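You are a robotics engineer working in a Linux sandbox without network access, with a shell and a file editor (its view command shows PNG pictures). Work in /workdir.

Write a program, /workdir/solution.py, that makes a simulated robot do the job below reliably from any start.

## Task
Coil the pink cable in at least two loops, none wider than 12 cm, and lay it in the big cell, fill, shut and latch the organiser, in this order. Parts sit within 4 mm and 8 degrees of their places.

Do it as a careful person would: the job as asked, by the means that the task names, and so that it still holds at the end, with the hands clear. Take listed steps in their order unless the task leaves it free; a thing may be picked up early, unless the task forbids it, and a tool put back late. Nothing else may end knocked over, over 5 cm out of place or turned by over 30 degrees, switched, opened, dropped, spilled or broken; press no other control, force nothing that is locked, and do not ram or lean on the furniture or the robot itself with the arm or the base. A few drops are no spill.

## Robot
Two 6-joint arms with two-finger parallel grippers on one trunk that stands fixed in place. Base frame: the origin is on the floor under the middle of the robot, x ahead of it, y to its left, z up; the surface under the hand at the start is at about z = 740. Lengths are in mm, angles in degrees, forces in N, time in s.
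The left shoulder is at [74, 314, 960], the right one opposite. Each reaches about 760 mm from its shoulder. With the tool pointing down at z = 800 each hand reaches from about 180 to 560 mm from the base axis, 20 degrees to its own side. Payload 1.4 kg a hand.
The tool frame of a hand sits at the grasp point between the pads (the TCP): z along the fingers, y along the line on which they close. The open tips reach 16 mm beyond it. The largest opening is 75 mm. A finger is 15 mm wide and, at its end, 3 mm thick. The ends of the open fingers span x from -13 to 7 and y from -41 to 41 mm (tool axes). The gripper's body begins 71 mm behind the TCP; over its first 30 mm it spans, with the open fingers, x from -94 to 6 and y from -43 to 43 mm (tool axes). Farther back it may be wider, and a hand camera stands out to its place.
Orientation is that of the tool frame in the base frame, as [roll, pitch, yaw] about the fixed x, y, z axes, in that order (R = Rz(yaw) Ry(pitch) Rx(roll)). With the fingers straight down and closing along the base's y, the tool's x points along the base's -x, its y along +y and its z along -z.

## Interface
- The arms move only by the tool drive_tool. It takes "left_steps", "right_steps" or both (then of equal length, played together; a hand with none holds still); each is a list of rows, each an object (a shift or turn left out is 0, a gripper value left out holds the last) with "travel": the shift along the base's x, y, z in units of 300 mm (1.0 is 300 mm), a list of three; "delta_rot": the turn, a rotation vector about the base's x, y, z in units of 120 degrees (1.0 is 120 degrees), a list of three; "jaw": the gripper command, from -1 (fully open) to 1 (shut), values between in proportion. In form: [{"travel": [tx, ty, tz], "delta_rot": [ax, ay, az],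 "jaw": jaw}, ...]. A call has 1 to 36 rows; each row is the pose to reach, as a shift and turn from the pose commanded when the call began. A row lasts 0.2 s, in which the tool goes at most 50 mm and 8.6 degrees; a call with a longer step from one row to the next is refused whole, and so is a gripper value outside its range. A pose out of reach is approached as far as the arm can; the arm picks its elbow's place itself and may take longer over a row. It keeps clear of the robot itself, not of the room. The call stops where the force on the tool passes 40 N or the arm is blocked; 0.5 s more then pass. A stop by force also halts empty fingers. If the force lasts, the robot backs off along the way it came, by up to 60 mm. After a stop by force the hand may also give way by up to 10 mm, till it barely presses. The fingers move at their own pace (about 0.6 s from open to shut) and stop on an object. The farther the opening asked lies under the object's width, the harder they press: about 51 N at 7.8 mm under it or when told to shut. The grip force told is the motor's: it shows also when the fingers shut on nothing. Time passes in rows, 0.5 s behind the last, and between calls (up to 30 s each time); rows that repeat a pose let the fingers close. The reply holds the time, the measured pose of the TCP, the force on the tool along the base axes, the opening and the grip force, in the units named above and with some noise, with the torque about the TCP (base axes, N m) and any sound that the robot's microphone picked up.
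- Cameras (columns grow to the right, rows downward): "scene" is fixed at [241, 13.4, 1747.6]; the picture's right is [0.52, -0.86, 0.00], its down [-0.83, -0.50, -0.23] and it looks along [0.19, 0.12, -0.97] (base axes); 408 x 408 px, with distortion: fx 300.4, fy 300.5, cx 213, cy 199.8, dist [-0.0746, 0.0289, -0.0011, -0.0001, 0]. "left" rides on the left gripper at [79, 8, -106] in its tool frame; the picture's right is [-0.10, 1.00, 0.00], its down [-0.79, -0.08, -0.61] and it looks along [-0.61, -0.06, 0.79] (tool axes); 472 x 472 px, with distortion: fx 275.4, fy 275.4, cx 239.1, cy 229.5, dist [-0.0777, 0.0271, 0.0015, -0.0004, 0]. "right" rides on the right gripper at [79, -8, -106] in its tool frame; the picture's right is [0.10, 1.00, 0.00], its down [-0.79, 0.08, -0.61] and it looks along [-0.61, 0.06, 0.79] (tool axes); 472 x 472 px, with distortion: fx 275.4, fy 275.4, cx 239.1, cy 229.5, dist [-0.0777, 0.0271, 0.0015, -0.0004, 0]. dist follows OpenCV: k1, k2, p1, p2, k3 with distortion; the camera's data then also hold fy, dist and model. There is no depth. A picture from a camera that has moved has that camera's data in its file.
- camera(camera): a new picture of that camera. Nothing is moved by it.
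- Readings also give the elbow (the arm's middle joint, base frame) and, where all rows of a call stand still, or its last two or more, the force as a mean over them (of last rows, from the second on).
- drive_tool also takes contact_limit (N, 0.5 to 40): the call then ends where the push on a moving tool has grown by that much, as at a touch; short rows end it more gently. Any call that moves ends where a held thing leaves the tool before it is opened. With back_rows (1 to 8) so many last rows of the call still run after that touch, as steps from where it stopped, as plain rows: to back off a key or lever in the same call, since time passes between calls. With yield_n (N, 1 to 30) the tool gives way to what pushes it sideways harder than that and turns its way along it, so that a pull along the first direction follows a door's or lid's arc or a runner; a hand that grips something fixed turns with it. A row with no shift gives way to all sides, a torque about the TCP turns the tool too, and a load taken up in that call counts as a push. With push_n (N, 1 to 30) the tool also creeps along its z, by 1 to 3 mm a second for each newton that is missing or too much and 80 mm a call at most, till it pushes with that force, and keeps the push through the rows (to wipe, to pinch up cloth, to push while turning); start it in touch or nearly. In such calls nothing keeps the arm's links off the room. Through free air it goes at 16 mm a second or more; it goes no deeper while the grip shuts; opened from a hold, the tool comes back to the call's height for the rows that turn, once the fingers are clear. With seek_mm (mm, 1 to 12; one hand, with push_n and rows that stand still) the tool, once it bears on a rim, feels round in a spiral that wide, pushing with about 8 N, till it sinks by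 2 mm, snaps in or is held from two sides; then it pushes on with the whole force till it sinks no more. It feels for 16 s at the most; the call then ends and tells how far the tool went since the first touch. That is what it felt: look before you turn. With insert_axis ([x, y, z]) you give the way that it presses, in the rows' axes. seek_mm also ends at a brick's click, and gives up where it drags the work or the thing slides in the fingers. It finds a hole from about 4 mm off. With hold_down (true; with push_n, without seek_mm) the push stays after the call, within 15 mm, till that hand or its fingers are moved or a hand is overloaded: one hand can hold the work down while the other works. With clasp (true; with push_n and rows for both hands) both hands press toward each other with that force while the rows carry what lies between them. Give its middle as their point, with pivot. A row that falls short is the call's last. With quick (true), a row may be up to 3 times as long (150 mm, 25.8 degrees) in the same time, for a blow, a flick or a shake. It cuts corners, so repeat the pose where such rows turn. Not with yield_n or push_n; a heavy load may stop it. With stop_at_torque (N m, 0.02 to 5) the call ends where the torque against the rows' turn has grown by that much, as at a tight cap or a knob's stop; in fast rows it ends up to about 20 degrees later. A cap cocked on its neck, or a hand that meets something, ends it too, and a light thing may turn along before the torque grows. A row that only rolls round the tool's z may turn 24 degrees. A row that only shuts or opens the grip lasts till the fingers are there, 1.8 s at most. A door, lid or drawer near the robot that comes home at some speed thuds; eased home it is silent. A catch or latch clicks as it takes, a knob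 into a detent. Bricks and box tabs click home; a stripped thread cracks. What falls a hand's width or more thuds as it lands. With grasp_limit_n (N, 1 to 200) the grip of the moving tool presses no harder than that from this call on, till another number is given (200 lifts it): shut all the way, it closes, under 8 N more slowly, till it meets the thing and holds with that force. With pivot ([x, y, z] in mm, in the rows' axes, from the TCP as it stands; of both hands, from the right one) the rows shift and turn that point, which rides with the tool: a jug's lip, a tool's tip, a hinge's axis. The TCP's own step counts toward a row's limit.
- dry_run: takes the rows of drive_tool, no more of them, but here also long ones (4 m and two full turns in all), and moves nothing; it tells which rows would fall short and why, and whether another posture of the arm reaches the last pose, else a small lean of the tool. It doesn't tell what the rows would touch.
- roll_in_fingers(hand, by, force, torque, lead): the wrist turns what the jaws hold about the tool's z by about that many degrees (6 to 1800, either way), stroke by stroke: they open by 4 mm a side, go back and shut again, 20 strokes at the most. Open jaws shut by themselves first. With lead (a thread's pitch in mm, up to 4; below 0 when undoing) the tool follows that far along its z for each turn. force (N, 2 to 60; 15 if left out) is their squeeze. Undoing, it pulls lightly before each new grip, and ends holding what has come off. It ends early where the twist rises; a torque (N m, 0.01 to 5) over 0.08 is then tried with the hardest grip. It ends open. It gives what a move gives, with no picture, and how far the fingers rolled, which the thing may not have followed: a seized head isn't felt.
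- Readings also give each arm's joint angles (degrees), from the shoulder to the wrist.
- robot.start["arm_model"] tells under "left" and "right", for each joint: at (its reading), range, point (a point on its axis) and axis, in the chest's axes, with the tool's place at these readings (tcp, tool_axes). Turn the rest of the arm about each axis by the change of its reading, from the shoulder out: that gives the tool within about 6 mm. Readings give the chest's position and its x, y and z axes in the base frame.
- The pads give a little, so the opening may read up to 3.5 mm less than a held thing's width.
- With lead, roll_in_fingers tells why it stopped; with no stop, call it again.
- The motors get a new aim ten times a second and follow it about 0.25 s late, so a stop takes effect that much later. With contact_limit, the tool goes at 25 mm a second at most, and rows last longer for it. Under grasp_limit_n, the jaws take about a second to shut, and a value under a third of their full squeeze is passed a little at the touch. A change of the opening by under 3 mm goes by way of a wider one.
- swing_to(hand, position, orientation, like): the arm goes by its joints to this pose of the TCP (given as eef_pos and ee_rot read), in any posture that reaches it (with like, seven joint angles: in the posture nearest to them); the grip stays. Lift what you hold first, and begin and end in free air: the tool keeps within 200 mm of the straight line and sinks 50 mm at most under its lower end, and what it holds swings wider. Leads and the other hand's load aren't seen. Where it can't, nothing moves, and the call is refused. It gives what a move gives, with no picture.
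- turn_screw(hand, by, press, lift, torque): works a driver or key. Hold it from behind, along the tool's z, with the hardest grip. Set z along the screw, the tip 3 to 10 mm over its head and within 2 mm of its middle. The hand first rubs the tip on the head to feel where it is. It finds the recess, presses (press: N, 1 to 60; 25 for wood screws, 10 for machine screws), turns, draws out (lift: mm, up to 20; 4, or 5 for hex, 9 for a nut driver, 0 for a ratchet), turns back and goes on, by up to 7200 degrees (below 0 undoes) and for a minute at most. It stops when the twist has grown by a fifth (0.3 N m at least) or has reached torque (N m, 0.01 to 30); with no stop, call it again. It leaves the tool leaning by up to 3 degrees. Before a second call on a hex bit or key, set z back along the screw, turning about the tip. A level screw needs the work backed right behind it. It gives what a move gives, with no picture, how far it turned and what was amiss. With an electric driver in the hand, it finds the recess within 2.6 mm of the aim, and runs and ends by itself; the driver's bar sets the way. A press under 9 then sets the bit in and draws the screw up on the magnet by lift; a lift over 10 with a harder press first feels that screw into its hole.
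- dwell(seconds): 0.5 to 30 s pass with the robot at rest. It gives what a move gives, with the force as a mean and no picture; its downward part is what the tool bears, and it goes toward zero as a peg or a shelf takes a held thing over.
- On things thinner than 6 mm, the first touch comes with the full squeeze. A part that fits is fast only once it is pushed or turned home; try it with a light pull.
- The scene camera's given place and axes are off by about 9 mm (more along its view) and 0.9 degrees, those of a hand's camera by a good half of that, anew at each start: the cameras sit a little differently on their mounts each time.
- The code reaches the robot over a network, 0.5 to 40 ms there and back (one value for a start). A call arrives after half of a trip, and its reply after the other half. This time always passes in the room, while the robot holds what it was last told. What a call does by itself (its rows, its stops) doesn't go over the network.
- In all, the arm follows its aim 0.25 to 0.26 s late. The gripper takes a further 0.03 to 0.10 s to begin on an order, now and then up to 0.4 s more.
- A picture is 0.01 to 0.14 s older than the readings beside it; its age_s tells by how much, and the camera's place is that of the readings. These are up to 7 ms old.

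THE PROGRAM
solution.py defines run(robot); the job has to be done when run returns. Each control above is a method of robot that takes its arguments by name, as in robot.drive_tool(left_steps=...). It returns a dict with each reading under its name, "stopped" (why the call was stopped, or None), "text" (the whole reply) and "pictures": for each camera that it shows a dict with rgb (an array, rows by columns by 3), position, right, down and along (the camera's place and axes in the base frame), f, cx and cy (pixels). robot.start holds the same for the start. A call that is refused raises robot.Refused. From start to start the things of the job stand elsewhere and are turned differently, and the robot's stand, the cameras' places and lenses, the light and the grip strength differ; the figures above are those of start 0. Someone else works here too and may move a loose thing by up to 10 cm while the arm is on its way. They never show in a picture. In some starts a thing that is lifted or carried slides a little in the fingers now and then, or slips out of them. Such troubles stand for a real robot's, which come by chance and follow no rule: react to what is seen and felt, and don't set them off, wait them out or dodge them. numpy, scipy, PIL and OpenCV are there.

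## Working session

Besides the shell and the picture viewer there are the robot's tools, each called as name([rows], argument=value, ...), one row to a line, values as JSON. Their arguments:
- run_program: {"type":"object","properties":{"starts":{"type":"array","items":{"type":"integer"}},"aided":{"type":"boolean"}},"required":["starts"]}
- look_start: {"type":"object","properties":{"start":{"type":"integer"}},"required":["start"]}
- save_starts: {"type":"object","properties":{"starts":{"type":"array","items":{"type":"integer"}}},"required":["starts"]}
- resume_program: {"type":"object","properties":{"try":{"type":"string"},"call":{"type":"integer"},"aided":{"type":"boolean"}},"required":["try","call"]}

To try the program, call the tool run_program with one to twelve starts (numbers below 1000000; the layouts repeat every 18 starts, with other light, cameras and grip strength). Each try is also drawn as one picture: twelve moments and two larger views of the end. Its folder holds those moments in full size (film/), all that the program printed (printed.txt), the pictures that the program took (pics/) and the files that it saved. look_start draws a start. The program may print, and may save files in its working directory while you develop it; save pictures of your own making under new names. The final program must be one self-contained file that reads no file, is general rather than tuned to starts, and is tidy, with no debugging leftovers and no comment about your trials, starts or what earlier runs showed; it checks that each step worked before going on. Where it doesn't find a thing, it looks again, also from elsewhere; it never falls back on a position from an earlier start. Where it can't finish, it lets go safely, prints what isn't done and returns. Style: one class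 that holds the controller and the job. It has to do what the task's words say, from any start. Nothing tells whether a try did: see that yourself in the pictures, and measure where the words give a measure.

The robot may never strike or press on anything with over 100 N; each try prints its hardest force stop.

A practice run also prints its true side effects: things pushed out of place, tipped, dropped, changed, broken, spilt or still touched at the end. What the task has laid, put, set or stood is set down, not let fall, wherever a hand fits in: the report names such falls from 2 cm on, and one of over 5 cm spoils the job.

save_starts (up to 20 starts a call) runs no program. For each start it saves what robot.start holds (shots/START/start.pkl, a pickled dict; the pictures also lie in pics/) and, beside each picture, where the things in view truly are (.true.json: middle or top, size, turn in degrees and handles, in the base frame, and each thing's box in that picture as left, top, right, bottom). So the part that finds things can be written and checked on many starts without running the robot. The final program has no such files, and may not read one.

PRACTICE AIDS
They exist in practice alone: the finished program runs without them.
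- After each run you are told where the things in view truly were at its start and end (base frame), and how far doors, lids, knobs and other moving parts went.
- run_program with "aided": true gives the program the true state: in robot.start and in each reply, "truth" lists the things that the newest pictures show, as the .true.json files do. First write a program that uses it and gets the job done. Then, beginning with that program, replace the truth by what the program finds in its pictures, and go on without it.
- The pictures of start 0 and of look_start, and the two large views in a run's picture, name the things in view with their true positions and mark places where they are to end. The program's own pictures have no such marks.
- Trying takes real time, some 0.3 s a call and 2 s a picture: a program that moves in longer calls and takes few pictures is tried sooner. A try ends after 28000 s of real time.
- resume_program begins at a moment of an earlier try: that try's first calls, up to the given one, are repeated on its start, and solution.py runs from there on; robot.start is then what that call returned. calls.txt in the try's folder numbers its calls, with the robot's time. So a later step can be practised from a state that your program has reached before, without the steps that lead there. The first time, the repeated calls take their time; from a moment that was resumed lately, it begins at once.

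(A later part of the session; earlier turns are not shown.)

```bash
cd /workdir; ls; ls v7; wc -l dev/job.py dev/m7.py; ps aux | grep python | head
```

```text
MUJOCO_LOG.TXT
__pycache__
dev
pics
runs
shots
solution.py
start0
v
v6
v7
Ac.png
Bc.png
Bg.pkl
Bg.png
Bh.pkl
Bh.png
Bk.pkl
Bp.pkl
Bu.pkl
Bz.pkl
  1696 dev/job.py
   160 dev/m7.py
  1856 total
agent    19608  0.0  0.0   4320  2660 ?        S    03:40   0:00 grep python
```

```bash
cd /workdir; cat dev/m7.py
```

```text
"""Whole-lay model in the base frame (cell centre at the origin), rolling pinches."""
import sys,time,pickle,os; sys.path.insert(0,'/workdir/dev')
import numpy as np, mujoco, cv2
from scipy.spatial.transform import Rotation as Rot
from scipy.spatial.distance import pdist
from multiprocessing import Pool
from rod import S1,S13,resample,draw
import job as J
H=J.heading; DT=.004; SEG=18.
def memory(k):
    P=resample((S1,S13)[k],89); a=np.unwrap(np.arctan2(*np.diff(P,axis=0).T[::-1])); return np.r_[0,np.cumsum(np.diff(a))]   # heading along the cable, wide -> small
SL='<joint name="sy" type="slide" axis="0 1 0" damping="300" armature="1e-3"/><joint name="sz" type="slide" axis="0 0 1" damping="300" armature="1e-3"/>'
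class M:
    """chain of bodies 0..N-1 from the wide end to the small end; root = anchor segment. a,b: segments on either side (plug included)."""
    def __init__(s,g,la,lb,boxyaw):
        s.na=na=int(round(la/SEG)); s.nb=nb=int(round(lb/SEG)); l=s.l=SEG/1000
        Lgb=98*g.uniform(.92,1.08); gj=g.uniform(.7,1.1); mu=g.uniform(.5,.8); mub=g.uniform(.4,.8); s.ky=g.uniform(.9,1.1)/50*SEG
        rho=.02; k=rho*9.81*(Lgb/1000)**3/l; dmp=k*.02; arm=max(k*DT*DT,2e-8)
        def Jn(i): return ''.join(f'<joint name="{ax}{i}" axis="{v}" stiffness="{k*q}" damping="{dmp*q}" armature="{arm}"/>' for ax,v,q in (('z','0 0 1',1),('y','0 1 0',1),('x','1 0 0',gj)))
        cap=lambda a,b:f'<geom type="capsule" fromto="{a} 0 0 {b} 0 0" size="0.0019" mass="{rho*l}"/>'
        def half(n,sg,name):
            if not n: return ''
            pl,w,h,ms=(.028,.0055,.003,.07) if sg>0 else (.038,.0075,.004,.15)
            x=''.join(f'<body name="{name}{i}" pos="{sg*(l if i else l/2)} 0 0">{Jn(name+str(i))}'+(cap(0,sg*l) if i<n else f'<geom type="box" pos="{sg*pl/2} 0 0" size="{pl/2} {w} {h}" mass="{ms*rho}"/>') for i in range(n+1))
            return x+'</body>'*(n+1)
        w=lambda x,y,sx,sy,z=.0135,sz=.0135: f'<geom type="box" pos="{x} {y} {z}" size="{sx} {sy} {sz}" friction="{mub}" priority="2" contype="1" conaffinity="0"/>'
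        B=f'<body euler="0 0 {boxyaw}">'+w(0,.0335,.064,.1015,-.003,.005)+w(.063,.0335,.001,.1015)+w(-.063,.0335,.001,.1015)+w(0,-.067,.064,.001)+w(0,.067,.064,.001)+w(0,.134,.064,.001)+w(0,.1,.001,.033)+w(.031,.1,.028,.028,.012,.01)+\
          f'<geom type="box" pos="0.131 .0335 .0165" euler="0 8.4 0" size=".065 .1015 .002" friction="{mub}" priority="2" contype="1" conaffinity="0"/></body>'
        d0,d1=10**g.uniform(-3.3,-1.5),10**g.uniform(-4,-2.6)
        Hn=''.join(f'<body name="h{h}" mocap="true" pos="0 0 2"><body name="r{h}">{SL if h==0 else ""}<joint name="roll{h}" axis="1 0 0" damping="{(d0,d1,d1)[h]}" armature="1e-5"/><inertial pos="0 0 0" mass=".0003" diaginertia="1e-7 1e-7 1e-7"/></body></body>'
            +''.join(f'<body name="f{h}{j}" mocap="true" pos="0 {j} 3"><geom type="mesh" mesh="fin" friction="0.8" priority="3" contype="{2<<h}" conaffinity="0"/></body>' for j in (0,1)) for h in (0,1))
        E='<weld name="w0" body1="r0" body2="m" active="false" solref="0.008 1" solimp="0.999 0.9999 0.001" torquescale="0.5"/><weld name="w1" body1="r1" body2="m" active="false" solref="0.008 1" solimp="0.999 0.9999 0.001" torquescale="0.5"/>'
        xml=f'''<mujoco><option timestep="{DT}" integrator="implicitfast" cone="elliptic" impratio="10" tolerance="1e-6" iterations="15" jacobian="sparse"/>
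<asset><mesh name="fin" scale=".001 .001 .001" vertex="-7 -1.5 0 -7 1.5 0 8 -1.5 0 8 1.5 0 -7 -2 87 -7 2 87 70 -2 87 70 2 87"/></asset><default><geom conaffinity="7" friction="{mu}" solref="0.008 1" solimp="0.97 0.995 0.001"/></default>
<worldbody><geom type="plane" size="2 2 .1" priority="1" contype="1" conaffinity="0"/>{B}<body name="m"><freejoint/>{cap(-l/2,l/2)}{half(na,-1,'a')}{half(nb,1,'b')}</body>{Hn}</worldbody><equality>{E}</equality></mujoco>'''
        s.m=m=mujoco.MjModel.from_xml_string(xml); s.d=mujoco.MjData(m); s.boxyaw=boxyaw
        s.bid={sg:np.array([m.body(f'{c}{i}').id for i in range(n+1)] if n else [],int) for sg,c,n in ((-1,'a',na),(1,'b',nb))}
        s.q={sg:np.array([m.joint(f'z{c}{i}').qposadr[0] for i in range(n+1)] if n else [],int) for sg,c,n in ((-1,'a',na),(1,'b',nb))}
        s.qz=np.r_[s.q[-1],s.q[1]]; s.root=m.body('m').id; s.st=[None,None]; s.flip=[0,0]; s.log=[]
    def line(s,sg):
        b=s.bid[sg]
        if not len(b): return np.zeros((0,3))
        X=s.d.xpos[b]; return 1000*np.vstack([X,X[-1]+sg*s.d.xmat[b[-1]].reshape(3,3)[:,0]*(.028 if sg>0 else .038)])
    def pts(s): return np.vstack([s.line(-1)[::-1],s.line(1)])
    def natural(s,g,sg,kinks,size=80):
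        """rest angles in the coil's sense, from the anchor out"""
        n=len(s.q[sg]); hd=memory(g.integers(2)); hd=hd if sg>0 else -hd[::-1]
        at=885-SEG*np.arange(n,-1,-1)+SEG/2; mem=np.clip(np.diff(np.interp(at,np.linspace(0,885,len(hd)),hd)),-s.ky,s.ky)+g.normal(0,.04,n)
        mem[-5:]=np.radians([-5,-8,-12,-18,-8])*g.uniform(.5,1.5); out=g.normal(0,.04,n); mem[0]+=np.radians(g.uniform(10,30) if sg>0 else g.uniform(30,60))*float(os.environ.get('AK',1))
        for d in kinks:
            j=n-1-int(round((d+g.normal(0,4))/SEG)); a=np.radians(size+g.normal(0,10)); r=np.radians(g.normal(0,15)); mem[j]=a*np.cos(r); out[j]=a*np.sin(r)
        s.m.qpos_spring[s.q[sg]]=sg*mem; s.m.qpos_spring[s.q[sg]+1]=out; return mem
    def shape(s,sg,ang,rise=0.): 
        q=s.q[sg]; s.d.qpos[q]=sg*ang; s.d.qpos[q+1]=0; s.d.qpos[q+2]=0; s.d.qpos[q[0]+1]=-sg*rise
    def plastic(s):
        q,r=s.d.qpos,s.m.qpos_spring; z=s.qz; dz,dy=q[z]-r[z],q[z+1]-r[z+1]; f=np.maximum(0,1-s.ky/(np.hypot(dz,dy)+1e-9)); r[z]+=f*dz; r[z+1]+=f*dy
    def frames(s,h,S):
        R=Rot.from_rotvec(np.radians(np.c_[-S[:,5],S[:,4],0*S[:,0]]))*Rot.from_euler('z',S[:,3:4],degrees=True); F=R*Rot.from_euler('z',s.flip[h],degrees=True)
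        P=np.stack([S[:,:3],S[:,:3]+F.apply([0,4.2,-3]),S[:,:3]+F.apply([0,-4.2,-3])],1)/1000; q,f=R.as_quat()[:,[3,0,1,2]],F.as_quat()[:,[3,0,1,2]]
        return P,np.stack([q,f,f],1)
    def take(s,h,body,c,yaw,flip):
        s.flip[h]=flip; s.st[h]=np.r_[c,yaw,0,0]; P,Q=s.frames(h,s.st[h][None]); s.d.mocap_pos[3*h:3*h+3]=P[0]; s.d.mocap_quat[3*h:3*h+3]=Q[0]; s.d.qpos[s.m.joint(f'roll{h}').qposadr[0]]=0
        R=J.turn('z',yaw); Rb=s.d.xmat[body].reshape(3,3); m=s.m; m.eq_obj2id[h]=body; order=list(s.bid[-1][::-1])+[s.root]+list(s.bid[1]); j=order.index(body)
        for k,b in enumerate(order): q=m.body_geomadr[b]; m.geom_conaffinity[q]=m.body_conaffinity[b]=m.geom_conaffinity[q]&~(2<<h) if abs(k-j)<2 else m.geom_conaffinity[q]|(2<<h)
        m.eq_data[h,:3]=Rb.T@(c/1000-s.d.xpos[body]); m.eq_data[h,3:6]=0; m.eq_data[h,6:10]=Rot.from_matrix(R.T@Rb).as_quat()[[3,0,1,2]]; s.d.eq_active[h]=1
    def release(s,h): s.d.eq_active[h]=0; s.d.mocap_pos[3*h+1:3*h+3,2]=3; s.st[h]=None
    def to(s,T,*tg):
        n=max(1,int(round(T/DT/2))); u=np.arange(1,n+1)[:,None]/n; A=[]
        for h,st in tg: A.append((slice(3*h,3*h+3),*s.frames(h,s.st[h]+(np.array(st,float)-s.st[h])*u))); s.st[h]=np.array(st,float)
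        m,d=s.m,s.d
        for k in range(n):
            for sl,P,Q in A: d.mocap_pos[sl]=P[k]; d.mocap_quat[sl]=Q[k]
            mujoco.mj_step(m,d,2)
            if k%4==0: s.plastic()
    def snap(s,t=''): s.log.append((t,s.pts(),[None if h is None else h[:3].copy() for h in s.st]))
LR=Rot.from_rotvec(np.radians(np.c_[-J.LEANS[:,1],J.LEANS[:,0],0*J.LEANS[:,0]])).as_matrix()
def lean_for(p,yaw,left,cx,wish):
    """least lean of the right hand that clears the platform and the left hand"""
    R=LR@J.facing(yaw); pos=p+[cx,0,740]-R@J.PAD; O=pos[:,None]+J.OUTLINE@R.transpose(0,2,1)
    g1=np.hypot(np.maximum(O[...,0]-143,0),np.maximum(np.abs(O[...,2]-827)-25,0)).min(1)-34
    Bl=pos[:,None]+J.BALLS[:,:3]@R.transpose(0,2,1); g2=(np.linalg.norm(Bl[:,:,None]-(left+[cx,0,740]),axis=3)-J.BALLS[:,3:]-J.BALLS[:,3]).min((1,2))
    bad=np.maximum(8-g1,0)+np.maximum(20-g2,0); k=np.argmin(np.linalg.norm(J.LEANS-wish,axis=1)+bad*20); return J.LEANS[k]*1.,bad[k]
def left_balls(yaw,r,z):
    rot=J.turn(np.r_[H(yaw),0],-42)@J.facing(yaw,-12); return np.r_[r*H(yaw+90),z]-rot@J.PAD+J.BALLS[:,:3]@rot.T
def astate(yaw,r,z,ea): return np.r_[np.r_[r*H(yaw+90),z]+ea[:3],yaw+180+ea[3],40*H(yaw+90)+12*H(yaw)*0]
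NW=6
LEN={1:455,-1:400}
def unpack(x): return x[0],x[1:5],x[5:].reshape(-1,4)
def preturn(s,g,sg,mem,i,yaw,turned=250):
    """the half as a plain arc in the air, ready to be gripped at segment i"""
    ang=mem.copy(); ang[:i+1]+=(np.radians(turned-40)-ang[:i+1].sum())/(i+1); s.shape(sg,ang,.12); mujoco.mj_forward(s.m,s.d)
    L=s.line(sg); c=(L[i]+L[i+1])/2; y=J.bearing(L[i+1]-L[i]); ref=yaw+90+90*sg+sg*(turned-40); y=ref+J.wrap(y-ref)
    s.take(1,s.bid[sg][i],c,y,180*(sg>0)); return y
def lay(s,g,sg,x,i,ea,log):
    yaw,A,W=unpack(x); eh=np.r_[g.normal(0,3,2),g.normal(0,1.5)]; dy=g.normal(0,4); cx=g.uniform(305,370) if not hasattr(s,'cx') else s.cx; base=yaw+90+90*sg; Rz=J.turn('z',yaw)[:2,:2]; pen=0; wish=np.array([0,-15.])+g.normal(0,4,2)
    lim=(708 if sg>0 else -427)+g.normal(0,7); lb=left_balls(yaw,*A[:2]); lean=wish; S=[]
    for w in W[::-1]:
        hd=sg*min(sg*(base+sg*w[3]+dy),sg*lim); p=np.r_[Rz@[w[0]*sg,w[1]],w[2]]; lean,bad=lean_for(p,hd+180*(sg>0),lb,cx,.7*lean+.3*wish); pen+=.1*bad+.02*max(0,np.hypot(*lean)-34); S.append(np.r_[p+eh,hd,lean])
    for j,st in enumerate(S[::-1]):
        s.to(.75 if j==0 else .45,(1,st),*([(0,astate(yaw,*A[:2],ea))] if j==0 else []))
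        if j==0: s.to(.3)
        if log: s.snap(j)
    s.to(.15,(0,astate(yaw,*A[2:],ea))); s.release(1); s.to(.4); return pen
def outside(s,P):
    Q=P[:,:2]@J.turn('z',s.boxyaw)[:2,:2]; return np.maximum(np.abs(Q)-[60,64],0).max(1),(np.abs(Q)-[52,56]).max(1)>0
def run(x,seed,sg,des,log=False):
    kinks,grip=des[:2]; g=np.random.default_rng(seed); L=(des[2] if len(des)>2 else LEN[sg])+g.uniform(-18,18); s=M(g,L*(sg<0),L*(sg>0),g.uniform(-25,25)); yaw,A,W=unpack(x)
    mem=s.natural(g,sg,kinks); ea=np.r_[g.normal(0,2.5,2),g.normal(0,1.5),g.normal(0,4)]; a0=astate(yaw,A[0],60,ea)
    s.d.qpos[:3]=a0[:3]/1000; s.d.qpos[3:7]=[np.cos(np.radians(a0[3]/2)),0,0,np.sin(np.radians(a0[3]/2))]; n=len(mem)-1; i=n-int(round((grip+g.normal(0,4))/SEG+.5)) if grip else n
    preturn(s,g,sg,mem,i,yaw); s.take(0,s.root,a0[:3],a0[3],180); s.st[0][4:]=0
    pen=lay(s,g,sg,x,i,ea,log)
    if log: s.snap('free')
    st=astate(yaw,min(A[2],46),10,ea); st[4:]=0; s.to(.2,(0,st)); s.d.mocap_pos[1:3,2]=3; s.st[0]=None
    for j in ('sy','sz'): s.m.dof_damping[s.m.joint(j).dofadr[0]]=.1
    s.to(.45); P=s.line(sg); s.bad=s.d.warning[mujoco.mjtWarning.mjWARN_BADQACC].number
    if s.bad: return 7,[],None
    if not np.isfinite(P).all(): return 30,[],None
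    out,edge=outside(s,P[2:]); z=P[2:,2]; e=np.diff(P[:-1],axis=0); a=np.unwrap(np.arctan2(e[:,1],e[:,0])); turn=sg*(a[-1]-a[0])/2/np.pi
    C=P[:,:2]-P[:-1,:2].mean(0)@H(yaw+90)*H(yaw+90); r=np.linalg.norm(C,axis=1); b=np.unwrap(np.arctan2(C[:,1],C[:,0])); wind=sg*(b[-1]-b[0])/2/np.pi; need=1.25*L/430
    wd=pdist(np.vstack([s.d.xpos[s.root,:2]*1000,P[:-1,:2]])).max()
    c=min(7,np.sqrt(out.max())+.1*out.mean()+3*(out.max()>2))+.15*np.clip((z*edge).max()-17,0,12)+.08*np.clip(z[2:].max()-22,0,30)+min(4,4*max(0,need-.15-turn)+5*max(0,need-wind))
    c+=.05*np.clip(r[:-1].max()-52,0,30)+.22*np.clip(wd-100,0,26)+.02*np.clip(r[-1]-55,0,30)+pen
    if log: s.snap('o%d r%d w%d t%.1f'%(out.max(),r[:-1].max(),wd,turn))
    return c,[(t,P,Hh,s.boxyaw) for t,P,Hh in s.log],(out.max(),r[:-1].max(),wd,turn,(z*edge).max(),pen)
def limits(x,sg):
    yaw,A,W=unpack(x); p=max(0,A[0]-56)+max(0,20-A[2])+.3*max(0,abs(yaw-18)-27)
    for r,z in (A[:2],A[2:]): p+=max(0,30-(z+(65-r)*1.11-9))+max(0,9-z)
    for w in W:
        p+=max(0,w[2]-250)*.2+max(0,np.hypot(w[0],w[1])-130)*.2+max(0,-w[0]*sg-np.interp(w[2],(50,110),(45,70)))*.3+max(0,w[0]*sg-90)*.3+max(0,(9 if np.hypot(w[0],w[1])<46 else 40)-w[2])*.5
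        p+=.1*max(0,w[3]-(sg*((708 if sg>0 else -427)-(yaw+90+90*sg))))
    p+=max(0,W[-1,2]-14)*.5+max(0,np.hypot(*W[-1,:2])-44)*.5+.1*max(0,260-W[0,3])
    return p*.3
def ev(a): return run(*a)[0]
def cma(x,sgm,sg,des,gens,pool,lam=16,ns=4,name='o'):
    n=len(x); mu=lam//2; w=np.log(mu+.5)-np.log(np.arange(1,mu+1)); w/=w.sum(); me=1/(w**2).sum()
    C=np.eye(n); pc=np.zeros(n); cc=4/(n+4); c1=2/((n+1.3)**2+me)*3; cm=3*2*(me-2+1/me)/((n+2)**2+me); g=np.random.default_rng(); sig=1; hist=[]
    for it in range(gens):
        B=np.linalg.cholesky(C); Z=g.standard_normal((lam//2,n))@B.T; Z=np.vstack([Z,-Z]); X=x+sig*Z*sgm; seeds=g.integers(10**6,size=ns)
        f=np.array(pool.map(ev,[(c,int(k),sg,des) for c in X for k in seeds],chunksize=ns)).reshape(lam,ns).mean(1); F=f+[limits(c,sg) for c in X]
        o=np.argsort(F)[:mu]; d=w@Z[o]; x=x+sig*d*sgm; pc=(1-cc)*pc+np.sqrt(cc*(2-cc)*me)*d
        C=(1-c1-cm)*C+c1*np.outer(pc,pc)+cm*(Z[o].T*w)@Z[o]; sig*=.975; hist.append(round(np.median(f),1)); pickle.dump(x,open(f'/workdir/v7/{name}.pkl','wb'))
    print(name,'median',*hist[::3],flush=True); return x
def report(x,sg,des,pool,name,N=40,rows=5):
    R=pool.starmap(run,[(x,k,sg,des,k<rows) for k in range(N)]); T=np.array([r[2] for r in R if r[2] is not None])
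    print(name,'cost %.2f in %d/%d low %d | r'%(np.mean([r[0] for r in R]),np.sum(T[:,0]<2),N,np.sum((T[:,0]<2)&(T[:,4]<25))),np.percentile(T[:,1],[10,50,90]).round(),'w',np.percentile(T[:,2],[10,50,90]).round(),'turn',np.percentile(T[:,3],[10,50,90]).round(2),'pen %.1f lim %.1f'%(T[:,5].mean(),limits(x,sg)))
    print('   ',np.round(x[:5]).astype(int).tolist(),np.round(x[5:]).reshape(-1,4).astype(int).tolist(),flush=True)
    im=np.vstack([draw([l[:3] for l in r[1]],box=np.array([0,0,r[1][0][3]]),span=240,size=130,cols=len(r[1])) for r in R[:rows] if r[1]]); cv2.imwrite(f'/workdir/v7/{name}.png',im); return im
DES=dict(i=((45,115,185),150),j=((40,105),135),v=((40,100,160,220),190),c=((45,130),80),k=((40,105),72),g=((40,105,170),72),h=((40,105,170),137),p=((45,115,185),14),q=((45,130),14),u=((40,100,160,220),130),w=((40,100,160,220),70),z=((45,115,185),0))
X0={1:np.r_[8,52,30,41,18,np.ravel([(-18,-41,224,301),(71,-49,177,412),(33,-26,96,445),(-37,-21,96,493),(-21,-15,32,507),(-35,-17,10,500)])]*1.,
    -1:np.r_[24,54,30,45,20,np.ravel([(-16,-70,228,263),(45,-58,179,346),(33,-33,94,390),(-25,5,105,446),(-35,10,38,448),(-42,10,10,443)])]*1.}
SG=np.r_[8,3,3,4,3,np.tile([16,16,16,22],5),10,8,2,15.]
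if __name__=='__main__':
    gens=int(sys.argv[1]); ims=[]
    with Pool(2) as pool:
        for name in sys.argv[2].split(','):
            sg=1 if name[0]=='B' else -1; des=DES[name[1]]; f=f'/workdir/v7/{name}.pkl'; f0=f'/workdir/v7/{name[0]}{os.environ.get("FROM","?")}.pkl'
            x=pickle.load(open(f,'rb')) if os.path.exists(f) else pickle.load(open(f0,'rb')) if os.path.exists(f0) else X0[sg]
            if gens: x=cma(x,SG*float(os.environ.get('S',1)),sg,des,gens,pool,name=name)
            ims.append(report(x,sg,des,pool,name))
```

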